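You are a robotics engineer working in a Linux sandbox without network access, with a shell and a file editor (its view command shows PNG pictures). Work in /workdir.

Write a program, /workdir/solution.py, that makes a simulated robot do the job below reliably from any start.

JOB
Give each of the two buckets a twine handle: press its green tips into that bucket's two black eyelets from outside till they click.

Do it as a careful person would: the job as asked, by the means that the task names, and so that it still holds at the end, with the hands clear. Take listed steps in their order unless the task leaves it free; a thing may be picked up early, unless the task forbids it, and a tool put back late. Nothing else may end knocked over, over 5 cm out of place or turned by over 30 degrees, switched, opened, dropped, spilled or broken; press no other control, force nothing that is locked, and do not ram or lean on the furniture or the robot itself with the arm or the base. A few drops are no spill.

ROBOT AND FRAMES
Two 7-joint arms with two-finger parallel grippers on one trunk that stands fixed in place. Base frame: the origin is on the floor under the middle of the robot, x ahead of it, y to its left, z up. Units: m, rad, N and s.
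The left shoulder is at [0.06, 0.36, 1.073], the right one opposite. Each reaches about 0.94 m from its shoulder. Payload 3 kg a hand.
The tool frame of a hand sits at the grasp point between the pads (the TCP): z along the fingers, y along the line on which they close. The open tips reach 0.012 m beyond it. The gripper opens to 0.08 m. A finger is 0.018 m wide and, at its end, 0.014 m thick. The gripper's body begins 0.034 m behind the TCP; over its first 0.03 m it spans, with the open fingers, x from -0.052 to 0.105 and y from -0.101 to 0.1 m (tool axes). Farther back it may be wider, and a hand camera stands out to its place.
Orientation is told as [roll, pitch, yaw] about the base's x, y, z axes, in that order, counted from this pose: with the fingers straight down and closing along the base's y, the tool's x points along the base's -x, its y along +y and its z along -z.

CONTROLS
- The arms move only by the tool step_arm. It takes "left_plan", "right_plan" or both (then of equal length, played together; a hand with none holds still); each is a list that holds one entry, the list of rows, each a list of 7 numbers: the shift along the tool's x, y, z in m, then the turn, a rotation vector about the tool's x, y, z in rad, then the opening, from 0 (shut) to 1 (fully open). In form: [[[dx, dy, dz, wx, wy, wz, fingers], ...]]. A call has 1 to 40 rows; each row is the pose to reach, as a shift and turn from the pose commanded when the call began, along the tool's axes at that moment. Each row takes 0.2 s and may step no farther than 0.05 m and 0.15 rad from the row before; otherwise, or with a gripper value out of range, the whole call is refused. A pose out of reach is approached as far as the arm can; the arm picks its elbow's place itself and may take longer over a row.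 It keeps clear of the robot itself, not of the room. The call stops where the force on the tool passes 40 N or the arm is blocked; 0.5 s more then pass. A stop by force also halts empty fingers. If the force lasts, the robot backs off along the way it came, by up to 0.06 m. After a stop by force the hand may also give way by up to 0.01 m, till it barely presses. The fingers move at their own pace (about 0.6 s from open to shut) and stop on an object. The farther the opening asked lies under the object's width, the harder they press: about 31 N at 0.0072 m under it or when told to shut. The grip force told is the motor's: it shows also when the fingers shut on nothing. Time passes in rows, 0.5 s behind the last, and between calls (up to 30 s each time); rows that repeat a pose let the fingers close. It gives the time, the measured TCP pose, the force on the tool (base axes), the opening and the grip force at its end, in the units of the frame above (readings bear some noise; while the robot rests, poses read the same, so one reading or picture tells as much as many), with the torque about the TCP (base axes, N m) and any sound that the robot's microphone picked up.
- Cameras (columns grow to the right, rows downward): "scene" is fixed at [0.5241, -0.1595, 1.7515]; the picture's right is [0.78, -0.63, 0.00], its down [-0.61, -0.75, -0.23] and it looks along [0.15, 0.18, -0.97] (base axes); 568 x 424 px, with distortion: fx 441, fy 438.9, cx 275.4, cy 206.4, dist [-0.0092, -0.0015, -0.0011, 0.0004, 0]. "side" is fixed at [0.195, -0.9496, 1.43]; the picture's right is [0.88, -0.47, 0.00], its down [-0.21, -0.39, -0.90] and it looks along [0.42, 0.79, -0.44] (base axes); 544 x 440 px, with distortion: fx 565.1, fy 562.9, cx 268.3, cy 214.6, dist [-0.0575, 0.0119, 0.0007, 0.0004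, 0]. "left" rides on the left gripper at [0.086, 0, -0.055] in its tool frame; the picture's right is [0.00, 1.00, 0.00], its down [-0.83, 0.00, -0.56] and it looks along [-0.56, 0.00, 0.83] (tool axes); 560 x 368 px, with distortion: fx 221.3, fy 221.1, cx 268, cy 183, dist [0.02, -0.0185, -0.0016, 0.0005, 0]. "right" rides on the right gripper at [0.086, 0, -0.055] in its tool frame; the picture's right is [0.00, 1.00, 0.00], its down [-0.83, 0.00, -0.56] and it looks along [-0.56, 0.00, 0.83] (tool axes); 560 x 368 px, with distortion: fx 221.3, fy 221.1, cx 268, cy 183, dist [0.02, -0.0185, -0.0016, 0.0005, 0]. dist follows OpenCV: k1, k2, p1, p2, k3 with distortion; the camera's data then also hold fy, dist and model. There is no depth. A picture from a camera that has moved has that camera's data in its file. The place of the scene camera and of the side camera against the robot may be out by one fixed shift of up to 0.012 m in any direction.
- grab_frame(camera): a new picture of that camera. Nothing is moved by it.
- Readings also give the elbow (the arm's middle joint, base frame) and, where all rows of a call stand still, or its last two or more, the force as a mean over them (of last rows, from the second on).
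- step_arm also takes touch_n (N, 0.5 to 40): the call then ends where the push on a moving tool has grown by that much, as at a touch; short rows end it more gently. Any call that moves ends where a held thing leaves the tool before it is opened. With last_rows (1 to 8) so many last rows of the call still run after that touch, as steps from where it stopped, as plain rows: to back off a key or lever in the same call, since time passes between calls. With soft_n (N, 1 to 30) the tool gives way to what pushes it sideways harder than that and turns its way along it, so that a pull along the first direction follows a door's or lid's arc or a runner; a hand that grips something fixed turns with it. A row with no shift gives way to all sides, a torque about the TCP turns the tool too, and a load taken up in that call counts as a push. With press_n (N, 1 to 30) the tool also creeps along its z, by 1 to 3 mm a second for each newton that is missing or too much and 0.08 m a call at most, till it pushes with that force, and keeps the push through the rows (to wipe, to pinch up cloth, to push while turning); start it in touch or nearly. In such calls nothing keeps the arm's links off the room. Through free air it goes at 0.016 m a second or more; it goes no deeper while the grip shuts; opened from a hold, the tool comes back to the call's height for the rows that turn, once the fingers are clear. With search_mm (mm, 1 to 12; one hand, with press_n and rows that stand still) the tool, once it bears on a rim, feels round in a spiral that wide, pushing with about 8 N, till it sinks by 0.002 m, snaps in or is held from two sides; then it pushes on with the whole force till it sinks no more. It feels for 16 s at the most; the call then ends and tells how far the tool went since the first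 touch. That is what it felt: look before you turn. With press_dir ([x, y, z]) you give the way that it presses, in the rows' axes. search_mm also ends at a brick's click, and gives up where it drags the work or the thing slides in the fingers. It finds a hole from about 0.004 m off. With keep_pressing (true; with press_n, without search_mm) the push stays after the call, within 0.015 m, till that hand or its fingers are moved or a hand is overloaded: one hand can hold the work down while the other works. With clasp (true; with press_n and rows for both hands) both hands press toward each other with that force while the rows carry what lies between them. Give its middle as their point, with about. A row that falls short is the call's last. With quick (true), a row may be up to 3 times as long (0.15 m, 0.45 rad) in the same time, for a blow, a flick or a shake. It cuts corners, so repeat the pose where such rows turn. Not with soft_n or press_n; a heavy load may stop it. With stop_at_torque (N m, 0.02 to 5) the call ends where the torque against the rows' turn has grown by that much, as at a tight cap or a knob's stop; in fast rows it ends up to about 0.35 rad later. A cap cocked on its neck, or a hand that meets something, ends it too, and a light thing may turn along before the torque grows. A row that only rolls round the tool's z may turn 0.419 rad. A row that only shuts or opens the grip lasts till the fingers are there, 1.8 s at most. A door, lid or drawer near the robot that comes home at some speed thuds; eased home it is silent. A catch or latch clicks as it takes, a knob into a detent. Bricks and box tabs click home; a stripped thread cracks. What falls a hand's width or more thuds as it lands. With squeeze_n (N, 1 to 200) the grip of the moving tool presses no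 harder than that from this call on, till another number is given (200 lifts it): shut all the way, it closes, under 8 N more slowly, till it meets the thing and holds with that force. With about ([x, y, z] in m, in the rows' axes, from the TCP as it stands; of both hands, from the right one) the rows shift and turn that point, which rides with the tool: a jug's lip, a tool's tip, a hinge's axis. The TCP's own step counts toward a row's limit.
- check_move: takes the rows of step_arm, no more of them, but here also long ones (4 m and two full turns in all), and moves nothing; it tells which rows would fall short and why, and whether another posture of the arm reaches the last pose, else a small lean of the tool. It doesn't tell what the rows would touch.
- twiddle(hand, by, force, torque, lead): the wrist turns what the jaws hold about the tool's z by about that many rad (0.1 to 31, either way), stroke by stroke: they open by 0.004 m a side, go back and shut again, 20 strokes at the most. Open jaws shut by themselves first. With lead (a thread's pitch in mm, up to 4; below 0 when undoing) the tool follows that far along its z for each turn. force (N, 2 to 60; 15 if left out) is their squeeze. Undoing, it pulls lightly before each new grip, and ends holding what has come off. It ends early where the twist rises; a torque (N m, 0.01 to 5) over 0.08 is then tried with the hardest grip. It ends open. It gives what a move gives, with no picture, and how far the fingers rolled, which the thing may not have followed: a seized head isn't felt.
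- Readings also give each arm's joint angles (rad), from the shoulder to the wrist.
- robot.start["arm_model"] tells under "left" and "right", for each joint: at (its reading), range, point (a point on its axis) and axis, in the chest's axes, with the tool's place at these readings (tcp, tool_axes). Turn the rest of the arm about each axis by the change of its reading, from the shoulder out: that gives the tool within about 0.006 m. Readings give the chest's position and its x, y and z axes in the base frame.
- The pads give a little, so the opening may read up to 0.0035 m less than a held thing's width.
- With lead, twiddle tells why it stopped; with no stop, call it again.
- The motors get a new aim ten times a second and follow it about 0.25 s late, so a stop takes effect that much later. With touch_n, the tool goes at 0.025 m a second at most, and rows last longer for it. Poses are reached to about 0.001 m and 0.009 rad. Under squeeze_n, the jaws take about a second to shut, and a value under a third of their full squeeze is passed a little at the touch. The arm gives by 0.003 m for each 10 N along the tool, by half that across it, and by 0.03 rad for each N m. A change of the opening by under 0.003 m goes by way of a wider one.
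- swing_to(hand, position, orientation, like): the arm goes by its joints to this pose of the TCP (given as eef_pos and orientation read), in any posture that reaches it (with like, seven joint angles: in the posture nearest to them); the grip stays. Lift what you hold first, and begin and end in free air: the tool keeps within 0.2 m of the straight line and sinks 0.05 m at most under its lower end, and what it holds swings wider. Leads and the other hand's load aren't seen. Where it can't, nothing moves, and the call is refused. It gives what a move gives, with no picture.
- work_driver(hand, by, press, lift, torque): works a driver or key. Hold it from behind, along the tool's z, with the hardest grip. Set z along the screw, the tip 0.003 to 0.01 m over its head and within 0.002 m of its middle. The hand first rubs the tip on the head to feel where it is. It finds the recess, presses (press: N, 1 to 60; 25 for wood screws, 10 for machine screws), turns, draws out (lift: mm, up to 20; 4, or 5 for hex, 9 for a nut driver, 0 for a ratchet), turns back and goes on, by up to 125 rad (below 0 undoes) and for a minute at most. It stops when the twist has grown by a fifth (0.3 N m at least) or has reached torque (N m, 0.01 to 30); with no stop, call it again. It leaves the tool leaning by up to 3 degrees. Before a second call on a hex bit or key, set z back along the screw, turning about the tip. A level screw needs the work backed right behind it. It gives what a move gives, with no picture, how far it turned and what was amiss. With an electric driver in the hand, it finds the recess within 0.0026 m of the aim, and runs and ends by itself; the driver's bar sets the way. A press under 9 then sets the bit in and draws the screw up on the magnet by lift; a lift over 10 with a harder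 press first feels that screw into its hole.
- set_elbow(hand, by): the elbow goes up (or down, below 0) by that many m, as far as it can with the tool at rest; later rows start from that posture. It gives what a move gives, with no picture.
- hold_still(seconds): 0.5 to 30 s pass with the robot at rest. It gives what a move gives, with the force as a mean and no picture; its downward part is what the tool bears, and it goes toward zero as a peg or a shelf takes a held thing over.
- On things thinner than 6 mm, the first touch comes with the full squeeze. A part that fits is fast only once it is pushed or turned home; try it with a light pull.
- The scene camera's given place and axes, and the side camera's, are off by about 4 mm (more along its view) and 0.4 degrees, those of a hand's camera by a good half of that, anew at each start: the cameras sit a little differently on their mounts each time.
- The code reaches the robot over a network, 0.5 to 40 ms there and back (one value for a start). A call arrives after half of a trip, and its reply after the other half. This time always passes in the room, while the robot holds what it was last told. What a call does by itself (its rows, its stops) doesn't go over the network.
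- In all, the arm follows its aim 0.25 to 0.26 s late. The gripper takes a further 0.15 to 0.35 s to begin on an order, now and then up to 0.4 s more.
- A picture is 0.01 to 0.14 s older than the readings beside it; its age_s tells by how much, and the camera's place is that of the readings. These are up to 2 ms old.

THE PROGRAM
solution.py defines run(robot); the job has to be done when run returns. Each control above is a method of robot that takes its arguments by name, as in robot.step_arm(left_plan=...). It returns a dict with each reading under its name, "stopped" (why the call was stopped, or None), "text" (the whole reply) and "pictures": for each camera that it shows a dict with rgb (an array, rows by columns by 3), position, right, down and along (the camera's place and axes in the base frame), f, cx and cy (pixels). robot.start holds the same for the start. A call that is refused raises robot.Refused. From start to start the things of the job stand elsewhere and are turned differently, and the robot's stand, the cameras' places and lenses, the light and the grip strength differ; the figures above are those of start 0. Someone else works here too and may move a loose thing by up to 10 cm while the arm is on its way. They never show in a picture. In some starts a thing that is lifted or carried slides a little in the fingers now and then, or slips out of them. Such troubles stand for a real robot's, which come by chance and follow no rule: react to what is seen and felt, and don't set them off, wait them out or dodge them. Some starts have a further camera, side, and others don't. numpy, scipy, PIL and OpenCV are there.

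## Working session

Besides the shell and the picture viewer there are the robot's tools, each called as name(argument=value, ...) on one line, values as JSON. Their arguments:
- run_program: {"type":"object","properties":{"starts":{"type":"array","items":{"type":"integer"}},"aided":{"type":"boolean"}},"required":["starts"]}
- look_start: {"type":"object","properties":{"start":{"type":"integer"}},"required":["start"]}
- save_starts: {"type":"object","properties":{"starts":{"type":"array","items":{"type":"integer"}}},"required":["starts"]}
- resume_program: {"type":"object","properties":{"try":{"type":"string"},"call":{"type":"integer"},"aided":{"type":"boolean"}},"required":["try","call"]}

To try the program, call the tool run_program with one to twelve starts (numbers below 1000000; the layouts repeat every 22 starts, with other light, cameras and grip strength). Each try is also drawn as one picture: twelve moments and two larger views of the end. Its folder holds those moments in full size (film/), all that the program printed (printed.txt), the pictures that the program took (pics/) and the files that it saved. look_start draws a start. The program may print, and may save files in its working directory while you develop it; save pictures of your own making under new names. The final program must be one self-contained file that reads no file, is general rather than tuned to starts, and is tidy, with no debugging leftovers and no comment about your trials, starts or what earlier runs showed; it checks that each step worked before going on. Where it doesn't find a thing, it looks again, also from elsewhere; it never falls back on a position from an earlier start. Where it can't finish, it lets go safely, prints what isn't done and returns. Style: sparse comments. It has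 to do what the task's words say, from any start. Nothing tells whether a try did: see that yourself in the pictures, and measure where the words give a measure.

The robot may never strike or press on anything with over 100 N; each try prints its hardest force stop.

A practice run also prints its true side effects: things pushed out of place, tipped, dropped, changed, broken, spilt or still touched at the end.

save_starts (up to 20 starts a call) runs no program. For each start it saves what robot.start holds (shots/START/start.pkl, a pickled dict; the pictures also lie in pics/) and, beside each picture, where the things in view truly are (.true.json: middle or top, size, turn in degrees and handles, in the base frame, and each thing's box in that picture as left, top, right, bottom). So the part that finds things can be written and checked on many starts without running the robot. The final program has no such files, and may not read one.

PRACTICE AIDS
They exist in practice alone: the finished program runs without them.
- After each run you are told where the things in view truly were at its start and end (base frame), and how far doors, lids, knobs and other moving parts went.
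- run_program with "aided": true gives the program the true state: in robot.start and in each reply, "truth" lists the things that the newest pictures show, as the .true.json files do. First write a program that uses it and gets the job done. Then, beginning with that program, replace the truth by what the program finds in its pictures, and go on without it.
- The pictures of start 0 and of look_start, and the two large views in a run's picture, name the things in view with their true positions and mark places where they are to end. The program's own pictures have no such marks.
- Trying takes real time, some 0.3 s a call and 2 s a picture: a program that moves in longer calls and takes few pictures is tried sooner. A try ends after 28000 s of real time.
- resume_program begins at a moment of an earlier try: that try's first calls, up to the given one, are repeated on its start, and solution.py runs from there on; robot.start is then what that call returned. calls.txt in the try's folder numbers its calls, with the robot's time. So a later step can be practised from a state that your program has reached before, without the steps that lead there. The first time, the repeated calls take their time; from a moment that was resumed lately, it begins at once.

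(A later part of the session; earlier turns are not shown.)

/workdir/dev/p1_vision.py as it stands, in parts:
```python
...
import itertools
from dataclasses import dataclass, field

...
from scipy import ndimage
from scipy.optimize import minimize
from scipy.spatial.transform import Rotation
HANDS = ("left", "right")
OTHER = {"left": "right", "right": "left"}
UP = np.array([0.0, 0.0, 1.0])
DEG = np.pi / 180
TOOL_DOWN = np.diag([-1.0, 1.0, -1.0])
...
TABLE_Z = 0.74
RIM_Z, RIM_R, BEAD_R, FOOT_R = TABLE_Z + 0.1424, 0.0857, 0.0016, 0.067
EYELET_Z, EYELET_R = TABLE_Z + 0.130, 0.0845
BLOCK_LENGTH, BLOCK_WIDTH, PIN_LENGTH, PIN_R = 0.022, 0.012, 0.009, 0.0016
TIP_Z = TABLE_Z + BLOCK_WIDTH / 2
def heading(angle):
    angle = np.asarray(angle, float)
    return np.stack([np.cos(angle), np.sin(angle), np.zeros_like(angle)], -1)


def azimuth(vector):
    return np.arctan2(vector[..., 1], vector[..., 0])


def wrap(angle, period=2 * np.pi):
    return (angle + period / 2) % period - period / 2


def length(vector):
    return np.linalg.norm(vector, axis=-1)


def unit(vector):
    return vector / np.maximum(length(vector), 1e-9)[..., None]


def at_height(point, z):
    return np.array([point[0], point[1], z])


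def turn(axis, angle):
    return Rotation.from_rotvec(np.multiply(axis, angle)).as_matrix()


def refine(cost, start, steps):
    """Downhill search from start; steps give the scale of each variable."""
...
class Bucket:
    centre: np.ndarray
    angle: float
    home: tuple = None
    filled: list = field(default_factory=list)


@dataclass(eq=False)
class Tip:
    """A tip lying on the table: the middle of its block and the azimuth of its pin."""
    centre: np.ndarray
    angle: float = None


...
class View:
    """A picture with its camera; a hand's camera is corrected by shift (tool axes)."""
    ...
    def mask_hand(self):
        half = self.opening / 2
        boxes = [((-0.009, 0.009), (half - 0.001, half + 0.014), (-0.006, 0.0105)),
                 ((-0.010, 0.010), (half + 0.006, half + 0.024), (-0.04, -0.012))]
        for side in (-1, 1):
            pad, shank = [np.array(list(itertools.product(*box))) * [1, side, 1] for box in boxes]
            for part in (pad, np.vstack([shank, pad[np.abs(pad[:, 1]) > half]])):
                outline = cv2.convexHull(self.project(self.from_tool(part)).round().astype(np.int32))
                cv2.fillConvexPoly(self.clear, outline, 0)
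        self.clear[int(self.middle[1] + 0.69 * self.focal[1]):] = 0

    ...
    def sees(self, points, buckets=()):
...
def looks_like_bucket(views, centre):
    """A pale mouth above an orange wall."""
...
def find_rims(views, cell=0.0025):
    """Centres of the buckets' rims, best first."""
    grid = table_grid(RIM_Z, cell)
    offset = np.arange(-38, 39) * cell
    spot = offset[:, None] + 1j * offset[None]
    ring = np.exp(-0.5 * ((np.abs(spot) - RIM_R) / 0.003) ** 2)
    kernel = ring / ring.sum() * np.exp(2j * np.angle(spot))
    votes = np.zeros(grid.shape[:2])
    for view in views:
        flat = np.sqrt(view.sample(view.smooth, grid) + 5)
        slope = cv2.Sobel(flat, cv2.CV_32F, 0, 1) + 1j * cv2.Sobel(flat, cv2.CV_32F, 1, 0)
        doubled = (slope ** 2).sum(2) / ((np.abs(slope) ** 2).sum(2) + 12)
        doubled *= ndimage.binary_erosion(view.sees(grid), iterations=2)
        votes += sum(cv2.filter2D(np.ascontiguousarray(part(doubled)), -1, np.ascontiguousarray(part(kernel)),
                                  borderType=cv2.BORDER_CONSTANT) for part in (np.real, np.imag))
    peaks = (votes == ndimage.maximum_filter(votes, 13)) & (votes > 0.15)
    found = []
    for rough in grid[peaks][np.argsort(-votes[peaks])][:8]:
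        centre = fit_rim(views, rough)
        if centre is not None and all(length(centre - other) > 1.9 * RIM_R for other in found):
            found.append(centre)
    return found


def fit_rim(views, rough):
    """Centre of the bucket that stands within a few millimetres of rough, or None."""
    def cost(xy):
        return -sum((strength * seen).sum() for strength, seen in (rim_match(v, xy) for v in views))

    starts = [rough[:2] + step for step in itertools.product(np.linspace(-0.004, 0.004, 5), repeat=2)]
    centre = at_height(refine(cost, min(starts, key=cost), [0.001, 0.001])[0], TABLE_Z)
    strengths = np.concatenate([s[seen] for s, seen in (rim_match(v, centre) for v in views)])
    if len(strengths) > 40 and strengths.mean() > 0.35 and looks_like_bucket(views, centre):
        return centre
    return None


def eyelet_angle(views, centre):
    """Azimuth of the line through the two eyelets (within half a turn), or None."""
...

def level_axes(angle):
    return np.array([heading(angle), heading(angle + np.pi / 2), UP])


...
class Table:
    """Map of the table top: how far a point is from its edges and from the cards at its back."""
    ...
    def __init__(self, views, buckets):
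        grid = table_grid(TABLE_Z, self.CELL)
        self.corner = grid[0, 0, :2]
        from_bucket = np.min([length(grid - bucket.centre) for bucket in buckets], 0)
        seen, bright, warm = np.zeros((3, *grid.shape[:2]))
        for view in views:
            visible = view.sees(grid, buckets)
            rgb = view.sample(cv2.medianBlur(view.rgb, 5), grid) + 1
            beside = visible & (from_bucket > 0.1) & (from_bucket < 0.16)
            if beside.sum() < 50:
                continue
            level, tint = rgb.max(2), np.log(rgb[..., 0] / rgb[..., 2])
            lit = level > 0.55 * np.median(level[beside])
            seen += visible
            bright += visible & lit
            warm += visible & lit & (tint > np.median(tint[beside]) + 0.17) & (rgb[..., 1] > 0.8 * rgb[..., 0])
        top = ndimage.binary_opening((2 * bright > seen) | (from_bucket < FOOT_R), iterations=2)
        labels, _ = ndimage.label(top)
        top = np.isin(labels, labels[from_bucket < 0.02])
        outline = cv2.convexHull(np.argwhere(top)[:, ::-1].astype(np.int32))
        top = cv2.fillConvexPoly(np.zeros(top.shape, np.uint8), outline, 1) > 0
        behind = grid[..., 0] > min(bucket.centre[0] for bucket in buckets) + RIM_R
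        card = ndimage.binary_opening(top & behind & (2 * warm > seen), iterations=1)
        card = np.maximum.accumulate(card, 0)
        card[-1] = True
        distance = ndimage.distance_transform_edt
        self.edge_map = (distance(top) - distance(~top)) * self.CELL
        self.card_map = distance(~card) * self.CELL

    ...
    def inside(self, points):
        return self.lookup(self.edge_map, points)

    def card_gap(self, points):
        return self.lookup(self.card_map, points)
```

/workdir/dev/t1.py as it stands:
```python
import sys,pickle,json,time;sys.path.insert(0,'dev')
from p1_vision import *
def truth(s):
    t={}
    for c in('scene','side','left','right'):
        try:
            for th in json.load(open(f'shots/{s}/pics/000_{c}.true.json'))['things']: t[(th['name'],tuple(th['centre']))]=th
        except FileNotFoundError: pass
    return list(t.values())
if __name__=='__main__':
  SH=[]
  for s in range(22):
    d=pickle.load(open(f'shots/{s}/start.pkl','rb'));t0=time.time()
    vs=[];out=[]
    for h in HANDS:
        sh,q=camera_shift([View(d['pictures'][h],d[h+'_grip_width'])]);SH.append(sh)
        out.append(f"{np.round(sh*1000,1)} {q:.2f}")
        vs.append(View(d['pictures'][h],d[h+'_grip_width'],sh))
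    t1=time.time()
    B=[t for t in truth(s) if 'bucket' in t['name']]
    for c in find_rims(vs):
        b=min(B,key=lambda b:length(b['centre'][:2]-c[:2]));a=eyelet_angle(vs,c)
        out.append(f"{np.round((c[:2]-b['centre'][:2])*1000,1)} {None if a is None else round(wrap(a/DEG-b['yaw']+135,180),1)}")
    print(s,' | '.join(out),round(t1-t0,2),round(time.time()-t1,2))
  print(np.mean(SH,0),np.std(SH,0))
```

View /workdir/v/m.png

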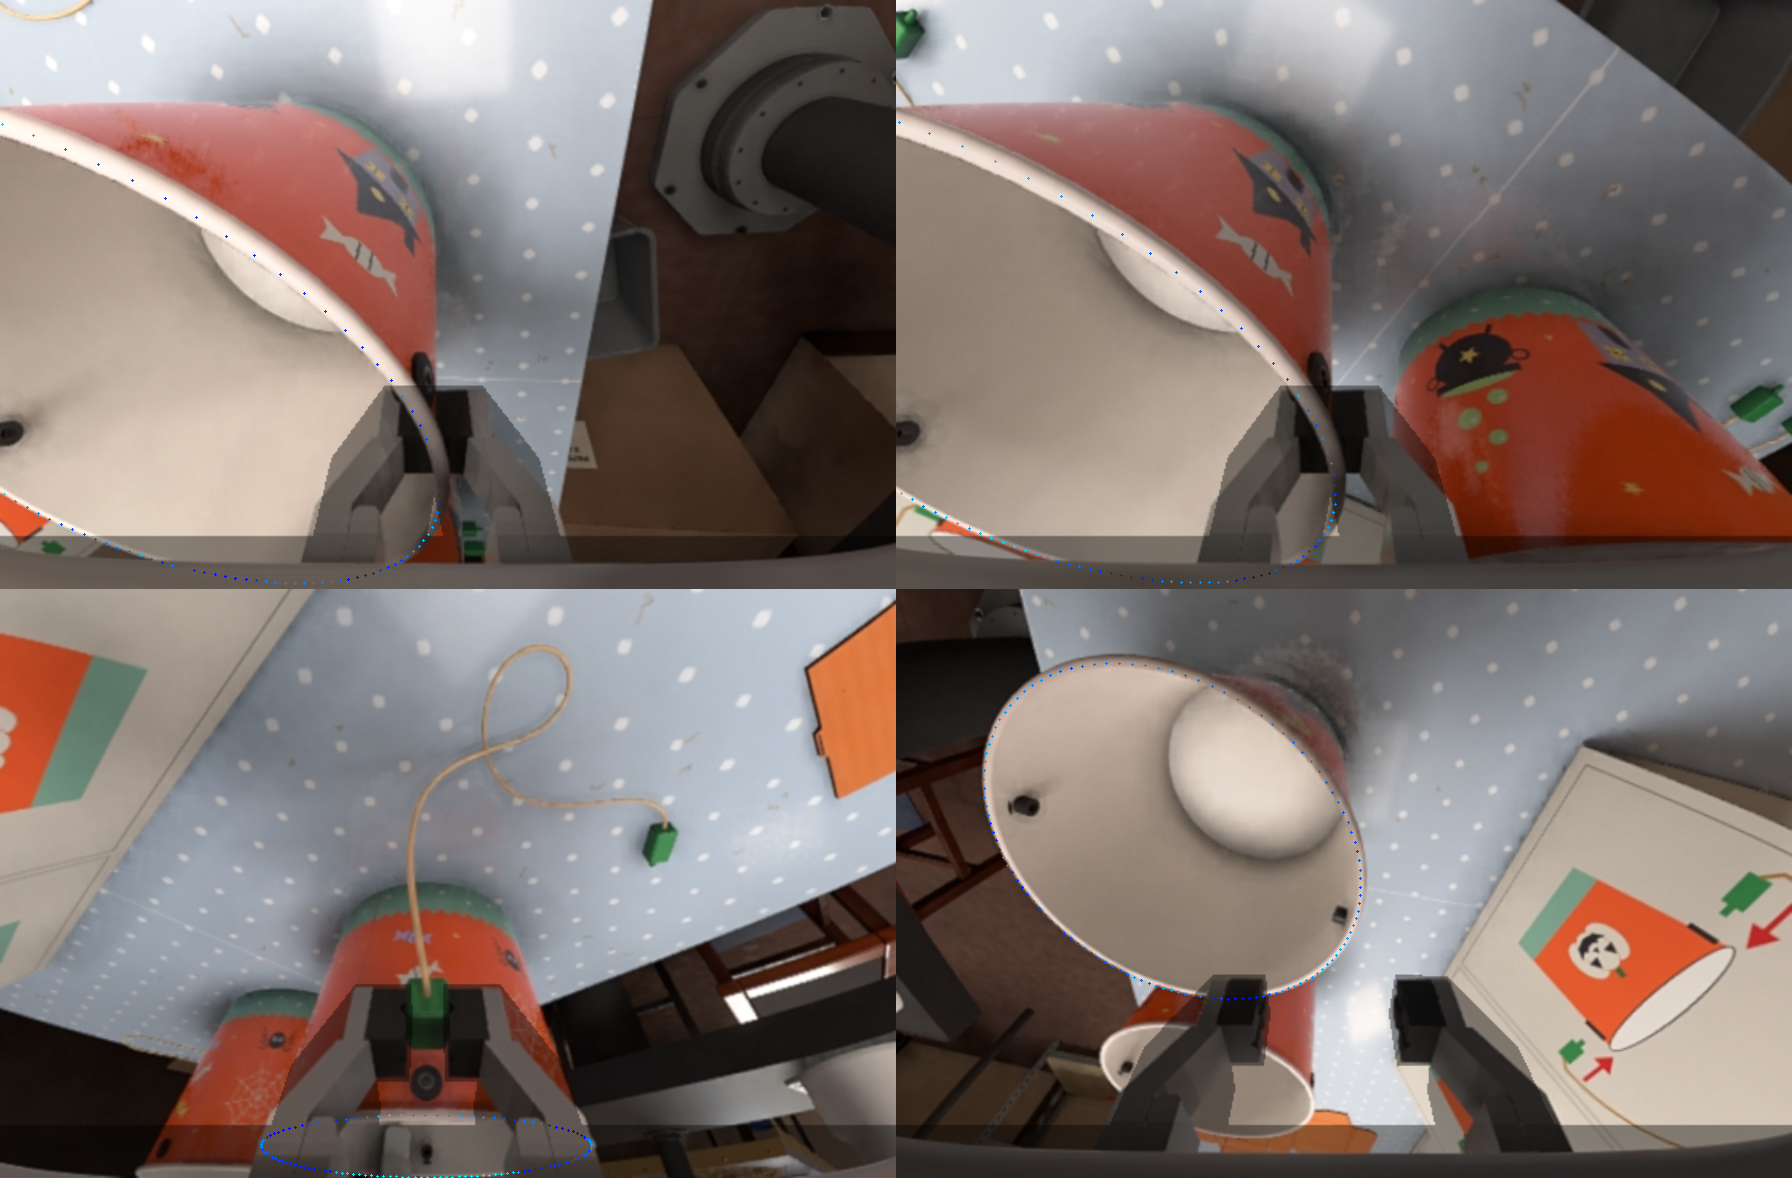

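```bash
cd /workdir; python3 - <<'EOF'
s=open('dev/p1_vision.py').read()
s=s.replace("""        if centre is not None and all(length(centre - other) > 1.9 * RIM_R for other in found):
""","""        if (centre is not None and looks_like_bucket(views, centre)
                and all(length(centre - other) > 1.9 * RIM_R for other in found)):
""")
s=s.replace("def fit_rim(views, rough):","def fit_rim(views, rough, least_points=40):")
s=s.replace("""    if len(strengths) > 40 and strengths.mean() > 0.35 and looks_like_bucket(views, centre):
        return centre
    return None
""","""    return centre if len(strengths) >= least_points and strengths.mean() > 0.33 else None
""")
s=s.replace("int(self.middle[1] + 0.69 * self.focal[1])","int(self.middle[1] + 0.72 * self.focal[1])")
s=s.replace("+ 0.17) &","+ 0.10) &")
s=s.replace('''    filled: list = field(default_factory=list)
''','''    filled: list = field(default_factory=list)

    @property
    def place(self):
        return np.array([self.centre[0], self.centre[1], self.angle])

    def seated_tips(self):
        return [eyelet_point(self.place, eyelet, EYELET_R + BLOCK_LENGTH / 2) for eyelet in self.filled]
''')
s=s.replace('''def at_height(point, z):
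    return np.array([point[0], point[1], z])
''','''def at_height(point, z):
    point = np.asarray(point, float)
    return np.stack([point[..., 0], point[..., 1], np.full_like(point[..., 0], z)], -1)


def eyelet_point(place, eyelet, radius):
    """A point on the axis of eyelet 0 or 1 of a bucket at place (x, y, azimuth of eyelet 0)."""
    return at_height(place, EYELET_Z) + radius * heading(place[..., 2] + eyelet * np.pi)
''')
s=s.replace('''def turn(axis, angle):
    return Rotation.from_rotvec(np.multiply(axis, angle)).as_matrix()


''','')
s=s.replace("from scipy.optimize import minimize","from scipy.optimize import linear_sum_assignment, minimize")
s=s.replace("from dataclasses import","from collections import namedtuple\nfrom dataclasses import")
s=s.replace('''        if 1.1e-4 < area < 7e-4 and table.inside(spot) > -0.01 and table.card_gap(spot) > 0 \\
                and view.sees(spot[None], buckets)[0]:
''','''        seated = any(length(np.cross(point - view.origin, unit(sight))) < 0.018
                     for bucket in buckets for point in bucket.seated_tips())
        if (1.1e-4 < area < 7e-4 and not seated and table.inside(spot) > -0.01 and table.card_gap(spot) > 0
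                and view.sees(spot[None], buckets)[0]):
''')
s=s.replace('''def level_axes(angle):
    return np.array([heading(angle), heading(angle + np.pi / 2), UP])
''','''def tip_axes(angle, pitch=0.0):
    along = np.cos(pitch) * heading(angle) + np.sin(pitch) * UP
    return np.array([along, heading(angle + np.pi / 2), np.cross(along, heading(angle + np.pi / 2))])
''').replace("level_axes(","tip_axes(")
open('dev/p1_vision.py','w').write(s)
EOF
cat > dev/p2_plan.py <<'EOF'


# ---------------------------------------------------------------- planning
# A pose is (x, y, z, yaw, tilt about x, tilt about y); at yaw 0 the hand's camera looks along +x.

SIDE = {"left": 1, "right": -1}
SHOULDER = {hand: np.array([0.06, 0.36 * SIDE[hand], 1.073]) for hand in HANDS}
ROLL_MIDDLE, ROLL_SPAN = -0.785, 2.72
MAX_REACH = 0.698
HOVER_Z = RIM_Z + 0.06
RIM_GRIP_Z, RIM_GRIP_R, WALL_SLOPE, RIM_OPENING = RIM_Z - 0.0114, 0.083, 7 * DEG, 0.024
TIP_GRIP_Z, TIP_GRIP_BACK, TIP_LEAN = TABLE_Z + 0.0145, 0.004, 8 * DEG
TIP_AXIS_BELOW = TIP_GRIP_Z - TIP_Z
SEATED_R, STANDOFF_R = EYELET_R + BLOCK_LENGTH / 2 + TIP_GRIP_BACK, 0.14
# Outline of a hand from above when it is down at a tip: (behind, ahead, half width).
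HAND_OUTLINE = np.array([[-0.044, 0.026, 0.102], [0.0, 0.044, 0.03], [-0.118, 0.0, 0.026]])

Grip = namedtuple("Grip", "hand bearing side")
Stroke = namedtuple("Stroke", "grip start end")
Plan = namedtuple("Plan", "cost tip eyelet grip place before after")


def make_pose(point, yaw, lean_toward=0.0, lean=0.0):
    tilt = lean * heading(np.add(lean_toward, np.pi / 2))
    parts = (*np.moveaxis(np.asarray(point, float), -1, 0), yaw, tilt[..., 0], tilt[..., 1])
    return np.stack(np.broadcast_arrays(*parts), -1)


def rotation_of(pose):
    tilt = Rotation.from_rotvec([pose[4], pose[5], 0])
    return (tilt * Rotation.from_rotvec(pose[3] * UP)).as_matrix() @ TOOL_DOWN


def pose_of(point, rotation):
    back = -rotation[:, 2]
    tilt = unit(np.cross(UP, back)) * np.arccos(np.clip(back[2], -1, 1))
    ahead = Rotation.from_rotvec(-tilt).apply(-rotation[:, 0])
    return np.array([*point, azimuth(ahead), tilt[0], tilt[1]])


def moved(pose, shift):
    return pose + np.concatenate([shift, np.zeros(3)])


def raised(pose, z):
    return moved(pose, (z - pose[2]) * UP)


def rim_pose(place, bearing, side):
    angle = place[..., 2] + bearing
    return make_pose(at_height(place, RIM_GRIP_Z) + RIM_GRIP_R * heading(angle), angle + side * np.pi / 2,
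                     angle, WALL_SLOPE)


def tip_pose(tip, slant):
    yaw = tip.angle + slant
    return make_pose(at_height(tip.centre, TIP_GRIP_Z) - TIP_GRIP_BACK * heading(tip.angle), yaw, yaw + np.pi, TIP_LEAN)


def eyelet_pose(place, eyelet, radius):
    outward = place[..., 2] + eyelet * np.pi
    return make_pose(eyelet_point(place, eyelet, radius) + TIP_AXIS_BELOW * UP, outward + np.pi, outward, TIP_LEAN)


def wrist_of(hand, pose):
    """The tool's backward axis, the wrist's point on that axis, and the wrist's joint."""
    back = unit(np.stack([pose[..., 5], -pose[..., 4], np.ones_like(pose[..., 4])], -1))
    top = pose[..., :3] + 0.207 * back
    to_shoulder = SHOULDER[hand] - top
    return back, top, top + 0.088 * unit(to_shoulder - back * np.sum(to_shoulder * back, -1)[..., None])


def wrist_roll(hand, pose):
    """The last joint's angle, from the middle of its range."""
    arm = azimuth(wrist_of(hand, pose)[1] - SHOULDER[hand])
    return wrap(pose[..., 3] - arm - SIDE[hand] * ROLL_MIDDLE)


def unwound(hand, pose):
    """The same pose, with its yaw counted as the last joint has to turn."""
    arm = azimuth(wrist_of(hand, pose)[1] - SHOULDER[hand])
    return np.array([*pose[:3], arm + SIDE[hand] * ROLL_MIDDLE + wrist_roll(hand, pose), *pose[4:]])


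def strain(hand, pose):
    """0 for a comfortable pose, rising to 1 at the arm's limits, and infinite beyond them."""
    reach = length(wrist_of(hand, pose)[2] - SHOULDER[hand])
    worst = np.maximum((reach - MAX_REACH) / 0.05, (np.abs(wrist_roll(hand, pose)) - ROLL_SPAN) / 0.3)
    return np.where(worst > 0, np.inf, np.maximum(worst + 1, 0))


def arm_balls(hand, pose):
    """Balls that cover a hand, its camera, wrist and forearm."""
    back, top, wrist = wrist_of(hand, pose)
    behind, across = -rotation_of(pose)[:, :2].T * [[-1], [1]]
    line = wrist - SHOULDER[hand]
    span = min(length(line), 0.715)
    along = (0.327 ** 2 - 0.393 ** 2 + span ** 2) / (2 * span)
    elbow = SHOULDER[hand] + along * unit(line) + (np.sqrt(0.327 ** 2 - along ** 2) + 0.02) * UP
    body = pose[:3] + 0.065 * back
    parts = [(body - 0.07 * across, body + 0.07 * across, 6, 0.036), (body - 0.02 * behind, body + 0.085 * behind, 4, 0.03),
             (body + 0.05 * back, top + 0.04 * back, 5, 0.05), (top, wrist, 3, 0.06), (wrist, elbow, 8, 0.06)]
    return (np.vstack([np.linspace(a, b, count) for a, b, count, _ in parts]),
            np.concatenate([np.full(count, radius) for *_, count, radius in parts]))


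def arm_gap(hand, pose, other_pose):
    (points, radii), (others, other_radii) = arm_balls(hand, pose), arm_balls(OTHER[hand], other_pose)
    return np.min(length(points[:, None] - others) - radii[:, None] - other_radii)


def outline_gap(pose, points, outline=HAND_OUTLINE):
    """Level distance of points from the boxes of a hand's outline."""
    offset = at_height(points, 0) - at_height(pose, 0)
    ahead, aside = (offset @ heading(pose[3]))[..., None], (offset @ heading(pose[3] + np.pi / 2))[..., None]
    beyond = np.maximum(np.maximum(outline[:, 0] - ahead, ahead - outline[:, 1]), 0)
    return np.hypot(beyond, np.maximum(np.abs(aside) - outline[:, 2], 0)).min(-1)


def tip_opening(slant):
    return 0.028 + 0.016 * abs(np.sin(slant))


def twine_needed(place, eyelet, point):
    """Length of twine from a seated tip, round the bucket, to a point on the table."""
    start, end = EYELET_R + BLOCK_LENGTH, max(length(point[:2] - place[:2]), 0.081)
    wall = 0.08
    round_wall = abs(eyelet) - np.arccos(wall / start) - np.arccos(wall / end)
    level = np.sqrt(start ** 2 - wall ** 2) + np.sqrt(end ** 2 - wall ** 2) + wall * round_wall
    return np.hypot(level, EYELET_Z - TIP_Z)


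class Planner:
    """Chooses where one bucket is slid and turned to, and where the hands take hold."""

    def __init__(self, table, bucket, neighbours, loose_tips):
        self.table, self.bucket, self.neighbours, self.loose_tips = table, bucket, neighbours, loose_tips

    def neighbour_gap(self, points):
        gaps = [np.full(points.shape[:-1], 1.0)]
        for other in self.neighbours:
            gaps.append(length(points[..., :2] - other.centre[:2]) - RIM_R - BEAD_R)
            gaps += [length(points[..., :2] - point[:2]) - 0.016 for point in other.seated_tips()]
        return np.min(gaps, 0)

    def bucket_room(self, places):
        """Spare room round the bucket at these places; below 0 it doesn't fit."""
        room = [self.neighbour_gap(places) - RIM_R - 0.008, self.table.inside(places) - FOOT_R + 0.005,
                self.table.card_gap(places) - FOOT_R - 0.01]
        room += [length(places[..., :2] - tip.centre[:2]) - FOOT_R - 0.022 for tip in self.loose_tips]
        room += [self.neighbour_gap(eyelet_point(places, eyelet, EYELET_R + BLOCK_LENGTH)) - 0.006
                 for eyelet in self.bucket.filled]
        return np.min(room, 0)

    def grip_strain(self, grip, places):
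        pose = rim_pose(places, grip.bearing, grip.side)
        outer_finger = at_height(places, 0) + (RIM_GRIP_R + 0.021) * heading(places[..., 2] + grip.bearing)
        fits = (self.neighbour_gap(outer_finger) > 0.015) & (self.table.card_gap(outer_finger) > 0.035)
        return np.where(fits, strain(grip.hand, pose), np.inf)

    def route(self, start, goal, last_grip=None, hands=HANDS):
        """Strokes that slide and turn the bucket from start to goal, or None."""
        count = int(max(length(goal[:2] - start[:2]) / 0.01, abs(goal[2] - start[2]) / (5 * DEG)) + 0.7)
        path = np.linspace(start, goal, count + 1) if count else goal[None]
        room = self.bucket_room(path)
        if room.min() < min(room[0] - 0.002, 0):
            return None
        any_grip = [Grip(hand, way * bearing * DEG, side) for hand in hands for bearing in range(20, 161, 20)
                    for way in (-1, 1) for side in (-1, 1)]
        strokes, end = [], count
        while end > 0 or (last_grip and not strokes):
            options = []
            for grip in [last_grip] if last_grip and not strokes else any_grip:
                strains = self.grip_strain(grip, path[:end + 1])
                begin = max(np.nonzero(np.isinf(strains))[0], default=-1) + 1
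                if begin < end or (begin == end and grip is last_grip):
                    options.append((begin, strains[begin:].max() + 0.1 * abs(np.cos(grip.bearing)), grip))
            if not options or len(strokes) > 3:
                return None
            begin, _, grip = min(options)
            strokes.insert(0, Stroke(grip, path[begin], path[end]))
            end = begin
        return strokes

    def hand_fits(self, hand, pose, opening, besides=None):
        """Whether the hand can go down to the table at pose; this bucket is left out."""
        corners = [pose[:3] + ahead * heading(pose[3]) + way * half * heading(pose[3] + np.pi / 2)
                   for *ends, half in HAND_OUTLINE for ahead in ends for way in (-1, 1)]
        fingers = np.array([[-0.009, 0.009, opening / 2 + 0.014]])
        return (np.isfinite(strain(hand, pose)) and self.table.card_gap(np.array(corners)).min() > 0
                and all(self.clear_of(pose, other, other.place) for other in self.neighbours)
                and all(outline_gap(pose, tip.centre, fingers) > 0.009 for tip in self.loose_tips if tip is not besides))

    @staticmethod
    def clear_of(pose, bucket, places, margin=0.006):
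        clear = outline_gap(pose, places) > RIM_R + BEAD_R + margin
        for eyelet in bucket.filled:
            clear &= outline_gap(pose, eyelet_point(places, eyelet, SEATED_R)) > 0.012 + margin
        return clear

    def slants(self, hand, tip):
        """Angles between hand and tip at which it can be taken; the closing fingers straighten it."""
        return [slant for slant in np.array([0, 10, -10, 20, -20, 30, -30]) * DEG
                if self.hand_fits(hand, tip_pose(tip, slant), tip_opening(slant), tip)]

    def grasp(self, hand, tip, holder_pose):
        """The least slant at which the tip can be taken as the bucket stands now, or None."""
        for slant in self.slants(hand, tip):
            pose = tip_pose(tip, slant)
            if self.clear_of(pose, self.bucket, self.bucket.place, 0.002) and self.passes(hand, pose, holder_pose, 0.015):
                return slant
        return None

    @staticmethod
    def passes(hand, pose, holder_pose, margin):
        heights = (pose[2], RIM_Z - 0.03, HOVER_Z)
        return holder_pose is None or all(arm_gap(hand, raised(pose, z), holder_pose) > margin for z in heights)

    def work_places(self, hand, tips):
        """(cost, eyelet, grip, place) for pressing a tip in with this hand, the other holding behind the eyelet."""
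        bucket, now = self.bucket, self.bucket.place
        centres = self.nearby_centres()
        options = []
        for eyelet, facing in itertools.product({0, 1} - set(bucket.filled), np.arange(20, 181, 10) * DEG * SIDE[hand]):
            rotation = wrap(facing - now[2] - eyelet * np.pi)
            places = at_height(centres, now[2] + rotation)
            cost = length(centres - now[:2]) / 0.04 + abs(rotation) / (60 * DEG)
            cost += 1.5 * strain(hand, eyelet_pose(places, eyelet, STANDOFF_R))
            fingers, camera = (eyelet_point(places, eyelet, STANDOFF_R + reach) for reach in (0, 0.1))
            over_table = self.table.inside(fingers)
            cost += np.clip(0.06 - over_table, 0, None) / 0.02
            fits = ((self.bucket_room(places) >= min(self.bucket_room(now), 0)) & (over_table > 0.02)
                    & (self.neighbour_gap(fingers) > 0.035) & (self.table.card_gap(camera) > 0))
            for seated, tip in itertools.product(bucket.filled, tips):
                wound = wrap(azimuth(tip.centre - bucket.centre) - now[2] - seated * np.pi) - rotation
                cost += max(twine_needed(now, wound, tip.centre) - 0.31, 0) / 0.03
            for offset, side in itertools.product((-30, -18, 18, 30), (-1, 1)):
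                grip = Grip(OTHER[hand], (eyelet + 1) * np.pi + offset * DEG, side)
                total = cost + 1.5 * self.grip_strain(grip, places) + abs(offset) / 20
                options += [(total[i], eyelet, grip, places[i]) for i in np.nonzero(fits & np.isfinite(total))[0]]
        return sorted(options, key=lambda option: option[0])

    def nearby_centres(self, reach=0.13):
        span = np.arange(-8, 9) * 0.016
        offsets = np.array(list(itertools.product(span, span)))
        return self.bucket.centre[:2] + offsets[length(offsets) <= reach]

    def plan(self, hand, tips):
        """The cheapest way to get one of these tips into an eyelet, or None."""
        centres, now = self.nearby_centres(), self.bucket.place
        pickups = []
        for tip in tips:
            for slant in self.slants(hand, tip):
                pose = tip_pose(tip, slant)
                clear = outline_gap(pose, centres) > RIM_R + BEAD_R + 0.008
                pickups += [(abs(slant) / (15 * DEG) + strain(hand, pose), tip, pose, centre) for centre in centres[clear]]
        if not pickups:
            return None
        pick_costs = np.array([pickup[0] for pickup in pickups])
        pick_centres = np.array([pickup[3] for pickup in pickups])
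        from_now = length(pick_centres - now[:2])

        def detours(place):
            back = length(pick_centres - place[:2])
            return pick_costs + (from_now + back - length(place[:2] - now[:2])) / 0.04 + 0.5 * (back > 0.001)

        options = [(cost + detours(place).min(), cost, *rest, place) for cost, *rest, place in self.work_places(hand, tips)[:3000]]
        best = None
        for least, cost, eyelet, grip, place in sorted(options, key=lambda option: option[0])[:400]:
            if best and least > best.cost - 0.7:
                break
            holder = rim_pose(place, grip.bearing, grip.side)
            if arm_gap(hand, eyelet_pose(place, eyelet, SEATED_R), holder) < 0.03:
                continue
            extra = detours(place)
            aside = at_height(pick_centres, place[2])
            extra[self.bucket_room(aside) < min(self.bucket_room(now), 0)] = np.inf
            for index in np.argsort(extra)[:12]:
                _, tip, pose, _ = pickups[index]
                if np.isinf(extra[index]) or (best and cost + extra[index] > best.cost):
                    break
                strokes = self.strokes_via(hand, pose, aside[index], place, grip)
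                if strokes:
                    total = cost + extra[index] + 0.7 * (len(strokes[0]) + 3 * (strokes[0][-1:] == [] or strokes[0][-1].grip != grip) - 1)
                    if not best or total < best.cost:
                        best = Plan(total, tip, eyelet, grip, place, *strokes)
                    break
        return best

    def strokes_via(self, hand, pose, aside, place, grip):
        """Strokes before and after a tip is taken at pose, the bucket standing aside meanwhile."""
        if not self.clear_of(pose, self.bucket, aside, 0.008):
            return None
        after = self.route(aside, place, grip, [grip.hand])
        if after is None:
            return None
        keeps_hold = len(after) == 1 and self.passes(hand, pose, rim_pose(aside, grip.bearing, grip.side), 0.03)
        before = self.route(self.bucket.place, aside, grip if keeps_hold else None)
        return None if before is None else (before, after)
EOF
cat > dev/t5.py <<'EOF'
import sys,pickle,time;sys.path.insert(0,'dev')
exec(open('dev/p1_vision.py').read()+open('dev/p2_plan.py').read())
from t1 import truth
def show(p,b):
    if p is None: return 'NONE'
    f=lambda pl:f"({(pl[0]-b.home[0])*1000:.0f},{(pl[1]-b.home[1])*1000:.0f},{(pl[2]-b.home[2])/DEG:.0f})"
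    return f"c{p.cost:.1f} psi{wrap(p.place[2]+p.eyelet*np.pi)/DEG:.0f} off{wrap(p.grip.bearing,np.pi)/DEG:.0f} "+''.join(s.grip.hand[0]+f(s.end) for s in p.before)+'|'+''.join(s.grip.hand[0]+f(s.end) for s in p.after)
for s in range(22):
    d=pickle.load(open(f'shots/{s}/start.pkl','rb'))
    vs=[View(d['pictures'][h],d[h+'_grip_width']) for h in HANDS]
    bs=sorted([Bucket(c,eyelet_angle(vs,c) or 0) for c in find_rims(vs)[:2]],key=lambda b:-b.centre[1]);tb=Table(vs,bs)
    T=sorted([t for t in truth(s) if t['name']=='handle tip'],key=lambda t:-t['centre'][1])
    tips=[Tip(np.array(t['centre']),(t['yaw']+180)*DEG) for t in T]
    if s in(1,2,3,8,16,17): tips[0].angle=-150*DEG;tips[1].angle=-150*DEG
    for h,b,o,mine in(('left',bs[0],bs[1],tips[:2]),('right',bs[1],bs[0],tips[2:])):
        b.home=b.place;out=[];t0=time.time()
        for k in range(2):
            p=Planner(tb,b,[o],tips).plan(h,mine);out.append(show(p,b))
            if p is None: break
            mine.remove(p.tip);tips=[t for t in tips if t is not p.tip];b.filled.append(p.eyelet);b.centre=at_height(p.place,TABLE_Z);b.angle=p.place[2]
        r=Planner(tb,b,[o],tips).route(b.place,b.home)
        print(s,h[0],' ; '.join(out),'home',None if r is None else len(r),f'{time.time()-t0:.1f}s')
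        b.centre=at_height(b.home,TABLE_Z);b.angle=b.home[2]
EOF
python3 dev/t5.py
```

```text
0 l c3.7 psi90 off-18 l(-15,0,-57)r(-16,0,-62)|r(-16,0,-62) ; c7.3 psi60 off-18 l(-1,-7,8)r(16,-16,88)|r(16,-16,88) home 1 0.8s
0 r c2.9 psi-90 off18 l(0,0,78)l(0,0,78)|l(0,0,78) ; c5.9 psi-40 off-18 l(-55,22,-12)l(-80,32,-52)|l(-80,32,-52) home 1 0.6s
1 l c2.7 psi130 off-18 l(0,-8,-18)r(0,-16,-37)|r(0,-16,-37) ; c4.2 psi50 off-18 r(-64,-32,63)|r(-64,-32,63) home 1 0.5s
1 r c2.8 psi-60 off18 r(0,0,-56)l(0,0,-71)|l(0,0,-71) ; c6.6 psi-20 off-18 r(-45,22,-136)l(-96,48,-211)|l(-96,48,-211) home None 0.5s
2 l c2.4 psi120 off-18 l(0,0,-19)r(0,0,-47)|r(0,0,-47) ; c5.2 psi120 off-18 l(0,0,-197)r(0,0,-227)|r(0,0,-227) home 2 0.6s
2 r c2.8 psi-60 off18 r(0,0,-49)l(0,0,-69)|l(0,0,-69) ; c6.6 psi-20 off-18 r(-45,22,-134)l(-96,48,-209)|l(-96,48,-209) home None 0.5s
3 l c2.4 psi120 off-18 l(0,0,-19)r(0,0,-48)|r(0,0,-48) ; c5.5 psi70 off-18 l(2,-1,-38)r(32,-16,82)|r(32,-16,82) home 1 0.6s
3 r c2.9 psi-60 off18 r(0,0,-53)l(0,0,-72)|l(0,0,-72) ; c6.0 psi-30 off-18 r(-55,28,-202)l(-64,32,-222)|l(-64,32,-222) home None 0.6s
4 l c2.5 psi110 off-18 l(0,0,-25)r(0,0,-55)|r(0,0,-55) ; c6.0 psi30 off18 r(-96,-48,45)|r(-96,-48,45) home 1 0.9s
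4 r c2.2 psi-60 off18 l(0,0,-70)|l(0,0,-70) ; c5.2 psi-60 off18 r(-14,14,-230)l(-16,16,-250)|l(-16,16,-250) home 2 0.7s
5 l c2.8 psi100 off-18 l(0,0,-43)r(0,0,-68)|r(0,0,-68) ; c4.7 psi70 off-18 l(7,-7,-3)r(16,-16,82)|r(16,-16,82) home 1 0.5s
5 r c2.6 psi-110 off18 l(0,0,35)l(0,0,59)|l(0,0,59) ; c4.5 psi-70 off18 r(12,12,-46)l(16,16,-81)|l(16,16,-81) home 1 0.6s
6 l c2.8 psi100 off-18 l(0,0,-43)r(0,0,-68)|r(0,0,-68) ; c5.7 psi30 off-18 l(-33,-13,-23)r(-80,-32,42)|r(-80,-32,42) home 1 0.5s
6 r c2.7 psi-60 off18 l(-16,16,-71)|l(-16,16,-71) ; c5.6 psi-100 off-18 r(-64,16,34)l(-80,16,69)|l(-80,16,69) home 1 0.6s
7 l c2.8 psi100 off-18 l(0,0,-43)r(0,0,-67)|r(0,0,-67) ; c5.9 psi40 off-18 l(-30,-18,-22)r(-80,-48,53)|r(-80,-48,53) home 1 0.5s
7 r c5.5 psi-90 off30 r(48,16,78)l(48,16,78)|l(48,16,78) ; c7.0 psi-80 off18 r(64,16,-7)l(80,16,-92)|l(32,0,-92) home 1 0.5s
8 l c2.6 psi110 off-18 l(0,0,-29)r(0,0,-58)|r(0,0,-58) ; c4.7 psi50 off-18 l(-9,5,-23)r(-32,16,62)|r(-32,16,62) home 1 0.6s
8 r c3.0 psi-60 off18 l(0,16,-75)|l(0,16,-75) ; c6.5 psi-30 off-18 r(-67,43,-200)l(-80,48,-225)|l(-80,48,-225) home None 0.5s
9 l c3.9 psi100 off-18 r(18,-9,-26)r(32,-16,-46)|r(32,-16,-46) ; c6.2 psi90 off-18 r(37,-16,9)r(48,-16,124)|r(16,0,124) home 1 0.5s
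9 r c2.9 psi-60 off18 r(0,0,-54)l(0,0,-73)|l(0,0,-73) ; c5.5 psi-60 off-18 r(-11,22,-198)l(-16,32,-253)|l(-16,32,-253) home None 0.6s
10 l c3.2 psi130 off-18 r(8,-8,-18)r(16,-16,-37)|r(16,-16,-37) ; c6.3 psi80 off-18 r(80,-16,93)|r(48,0,93) home 1 0.5s
10 r c3.0 psi-60 off18 r(0,0,-54)l(0,0,-73)|l(0,0,-73) ; c5.3 psi-110 off18 r(-42,0,42)l(-48,0,57)|l(-48,0,57) home 1 0.6s
11 l c2.2 psi110 off-18 l(0,0,-9)r(0,0,-38)|r(0,0,-38) ; c6.9 psi90 off-18 l(9,-3,-8)r(48,-16,122)|r(48,-16,122) home 1 0.6s
11 r c2.8 psi-60 off18 r(0,0,-56)l(0,0,-71)|l(0,0,-71) ; c5.0 psi-60 off18 r(0,11,-191)l(0,16,-251)|l(0,16,-251) home 1 0.6s
12 l c3.3 psi130 off-18 l(0,-12,-28)r(0,-16,-37)|r(0,-16,-37) ; c6.4 psi40 off18 r(-80,-32,53)|r(-80,-32,53) home 1 0.6s
12 r c4.3 psi-100 off18 l(0,0,36)l(0,0,61)|l(0,0,61) ; c6.7 psi-40 off-18 l(-45,23,-24)l(-64,32,-59)|l(-64,32,-59) home 1 0.4s
13 l c2.9 psi110 off-18 l(0,-9,-33)r(0,-16,-57)|r(0,-16,-57) ; c4.8 psi70 off-18 l(10,-21,-12)r(32,-32,83)|r(32,-32,83) home 1 0.5s
13 r c4.3 psi-90 off18 l(-48,32,59)l(-48,32,59)|l(-48,32,59) ; c6.5 psi-30 off-18 l(-99,32,-36)l(-112,32,-61)|l(-112,32,-61) home 1 0.6s
14 l c3.2 psi60 off-18 l(0,-3,15)r(0,-16,70)|r(0,-16,70) ; c7.1 psi20 off18 l(-41,-30,130)r(-96,-48,210)|r(-96,-48,210) home None 0.4s
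14 r c3.4 psi-120 off18 l(0,0,25)l(0,0,50)|l(0,0,50) ; c4.9 psi-70 off18 r(0,12,-45)l(0,16,-80)|l(0,16,-80) home 1 0.5s
15 l c3.1 psi80 off-18 r(0,0,-74)r(0,0,-74)|r(0,0,-74) ; c8.1 psi70 off-18 r(13,0,-4)r(32,0,96)|r(-32,16,96) home 1 0.6s
15 r c4.1 psi-70 off18 r(-12,12,55)l(-16,16,75)|l(-16,16,75) ; c6.0 psi-50 off-18 r(-50,27,-40)l(-64,32,-85)|l(-64,32,-85) home 1 0.5s
16 l c2.6 psi110 off-18 l(0,0,-29)r(0,0,-58)|r(0,0,-58) ; c4.1 psi60 off18 r(-16,0,72)|r(-16,0,72) home 1 0.6s
16 r c3.0 psi-80 off18 r(0,0,51)l(0,0,81)|l(0,0,81) ; c4.8 psi-70 off18 r(0,13,-59)l(0,16,-89)|l(0,16,-89) home 1 0.5s
17 l c3.2 psi110 off-18 l(0,0,-29)r(0,0,-53)|r(0,0,-53) ; c4.6 psi40 off-18 l(-17,0,-13)r(-48,0,57)|r(-48,0,57) home 1 0.5s
17 r c2.6 psi-100 off18 l(0,0,29)l(0,0,59)|l(0,0,59) ; c5.0 psi-60 off-18 l(-9,0,-21)l(-16,0,-81)|l(-16,0,-81) home 1 0.7s
18 l c5.0 psi60 off-18 l(0,-3,15)r(0,-16,73)|r(0,-16,73) ; c8.1 psi20 off18 l(-41,-37,133)r(-96,-64,213)|r(-96,-64,213) home None 0.8s
18 r c2.5 psi-110 off18 l(0,0,25)l(0,0,55)|l(0,0,55) ; c5.4 psi-50 off-18 l(-96,32,-65)|l(-96,32,-65) home 1 0.6s
19 l c2.7 psi130 off-18 l(0,-8,-19)r(0,-16,-38)|r(0,-16,-38) ; c4.8 psi40 off-18 r(-96,-32,52)|r(-96,-32,52) home 1 0.5s
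19 r c2.9 psi-60 off18 r(0,0,-53)l(0,0,-73)|l(0,0,-73) ; c6.6 psi-20 off-18 r(-45,22,-138)l(-96,48,-213)|l(-96,48,-213) home None 0.8s
20 l c3.1 psi80 off-18 l(0,0,-36)r(0,0,-61)|r(0,0,-61) ; c5.6 psi70 off-18 l(-9,0,39)r(-16,0,109)|r(-16,0,109) home 1 0.5s
20 r c2.6 psi-110 off18 l(0,0,29)l(0,0,59)|l(0,0,59) ; c4.0 psi-50 off-18 l(-16,0,-61)|l(-16,0,-61) home 1 0.6s
21 l c3.9 psi140 off-18 l(0,-11,-18)r(0,-16,-27)|r(0,-16,-27) ; c5.0 psi40 off-18 r(-96,-32,53)|r(-96,-32,53) home 1 0.4s
21 r c3.0 psi-60 off18 r(0,0,-54)l(0,0,-74)|l(0,0,-74) ; c5.2 psi-50 off18 r(-12,0,-199)l(-16,0,-244)|l(-16,0,-244) home 1 0.6s
```

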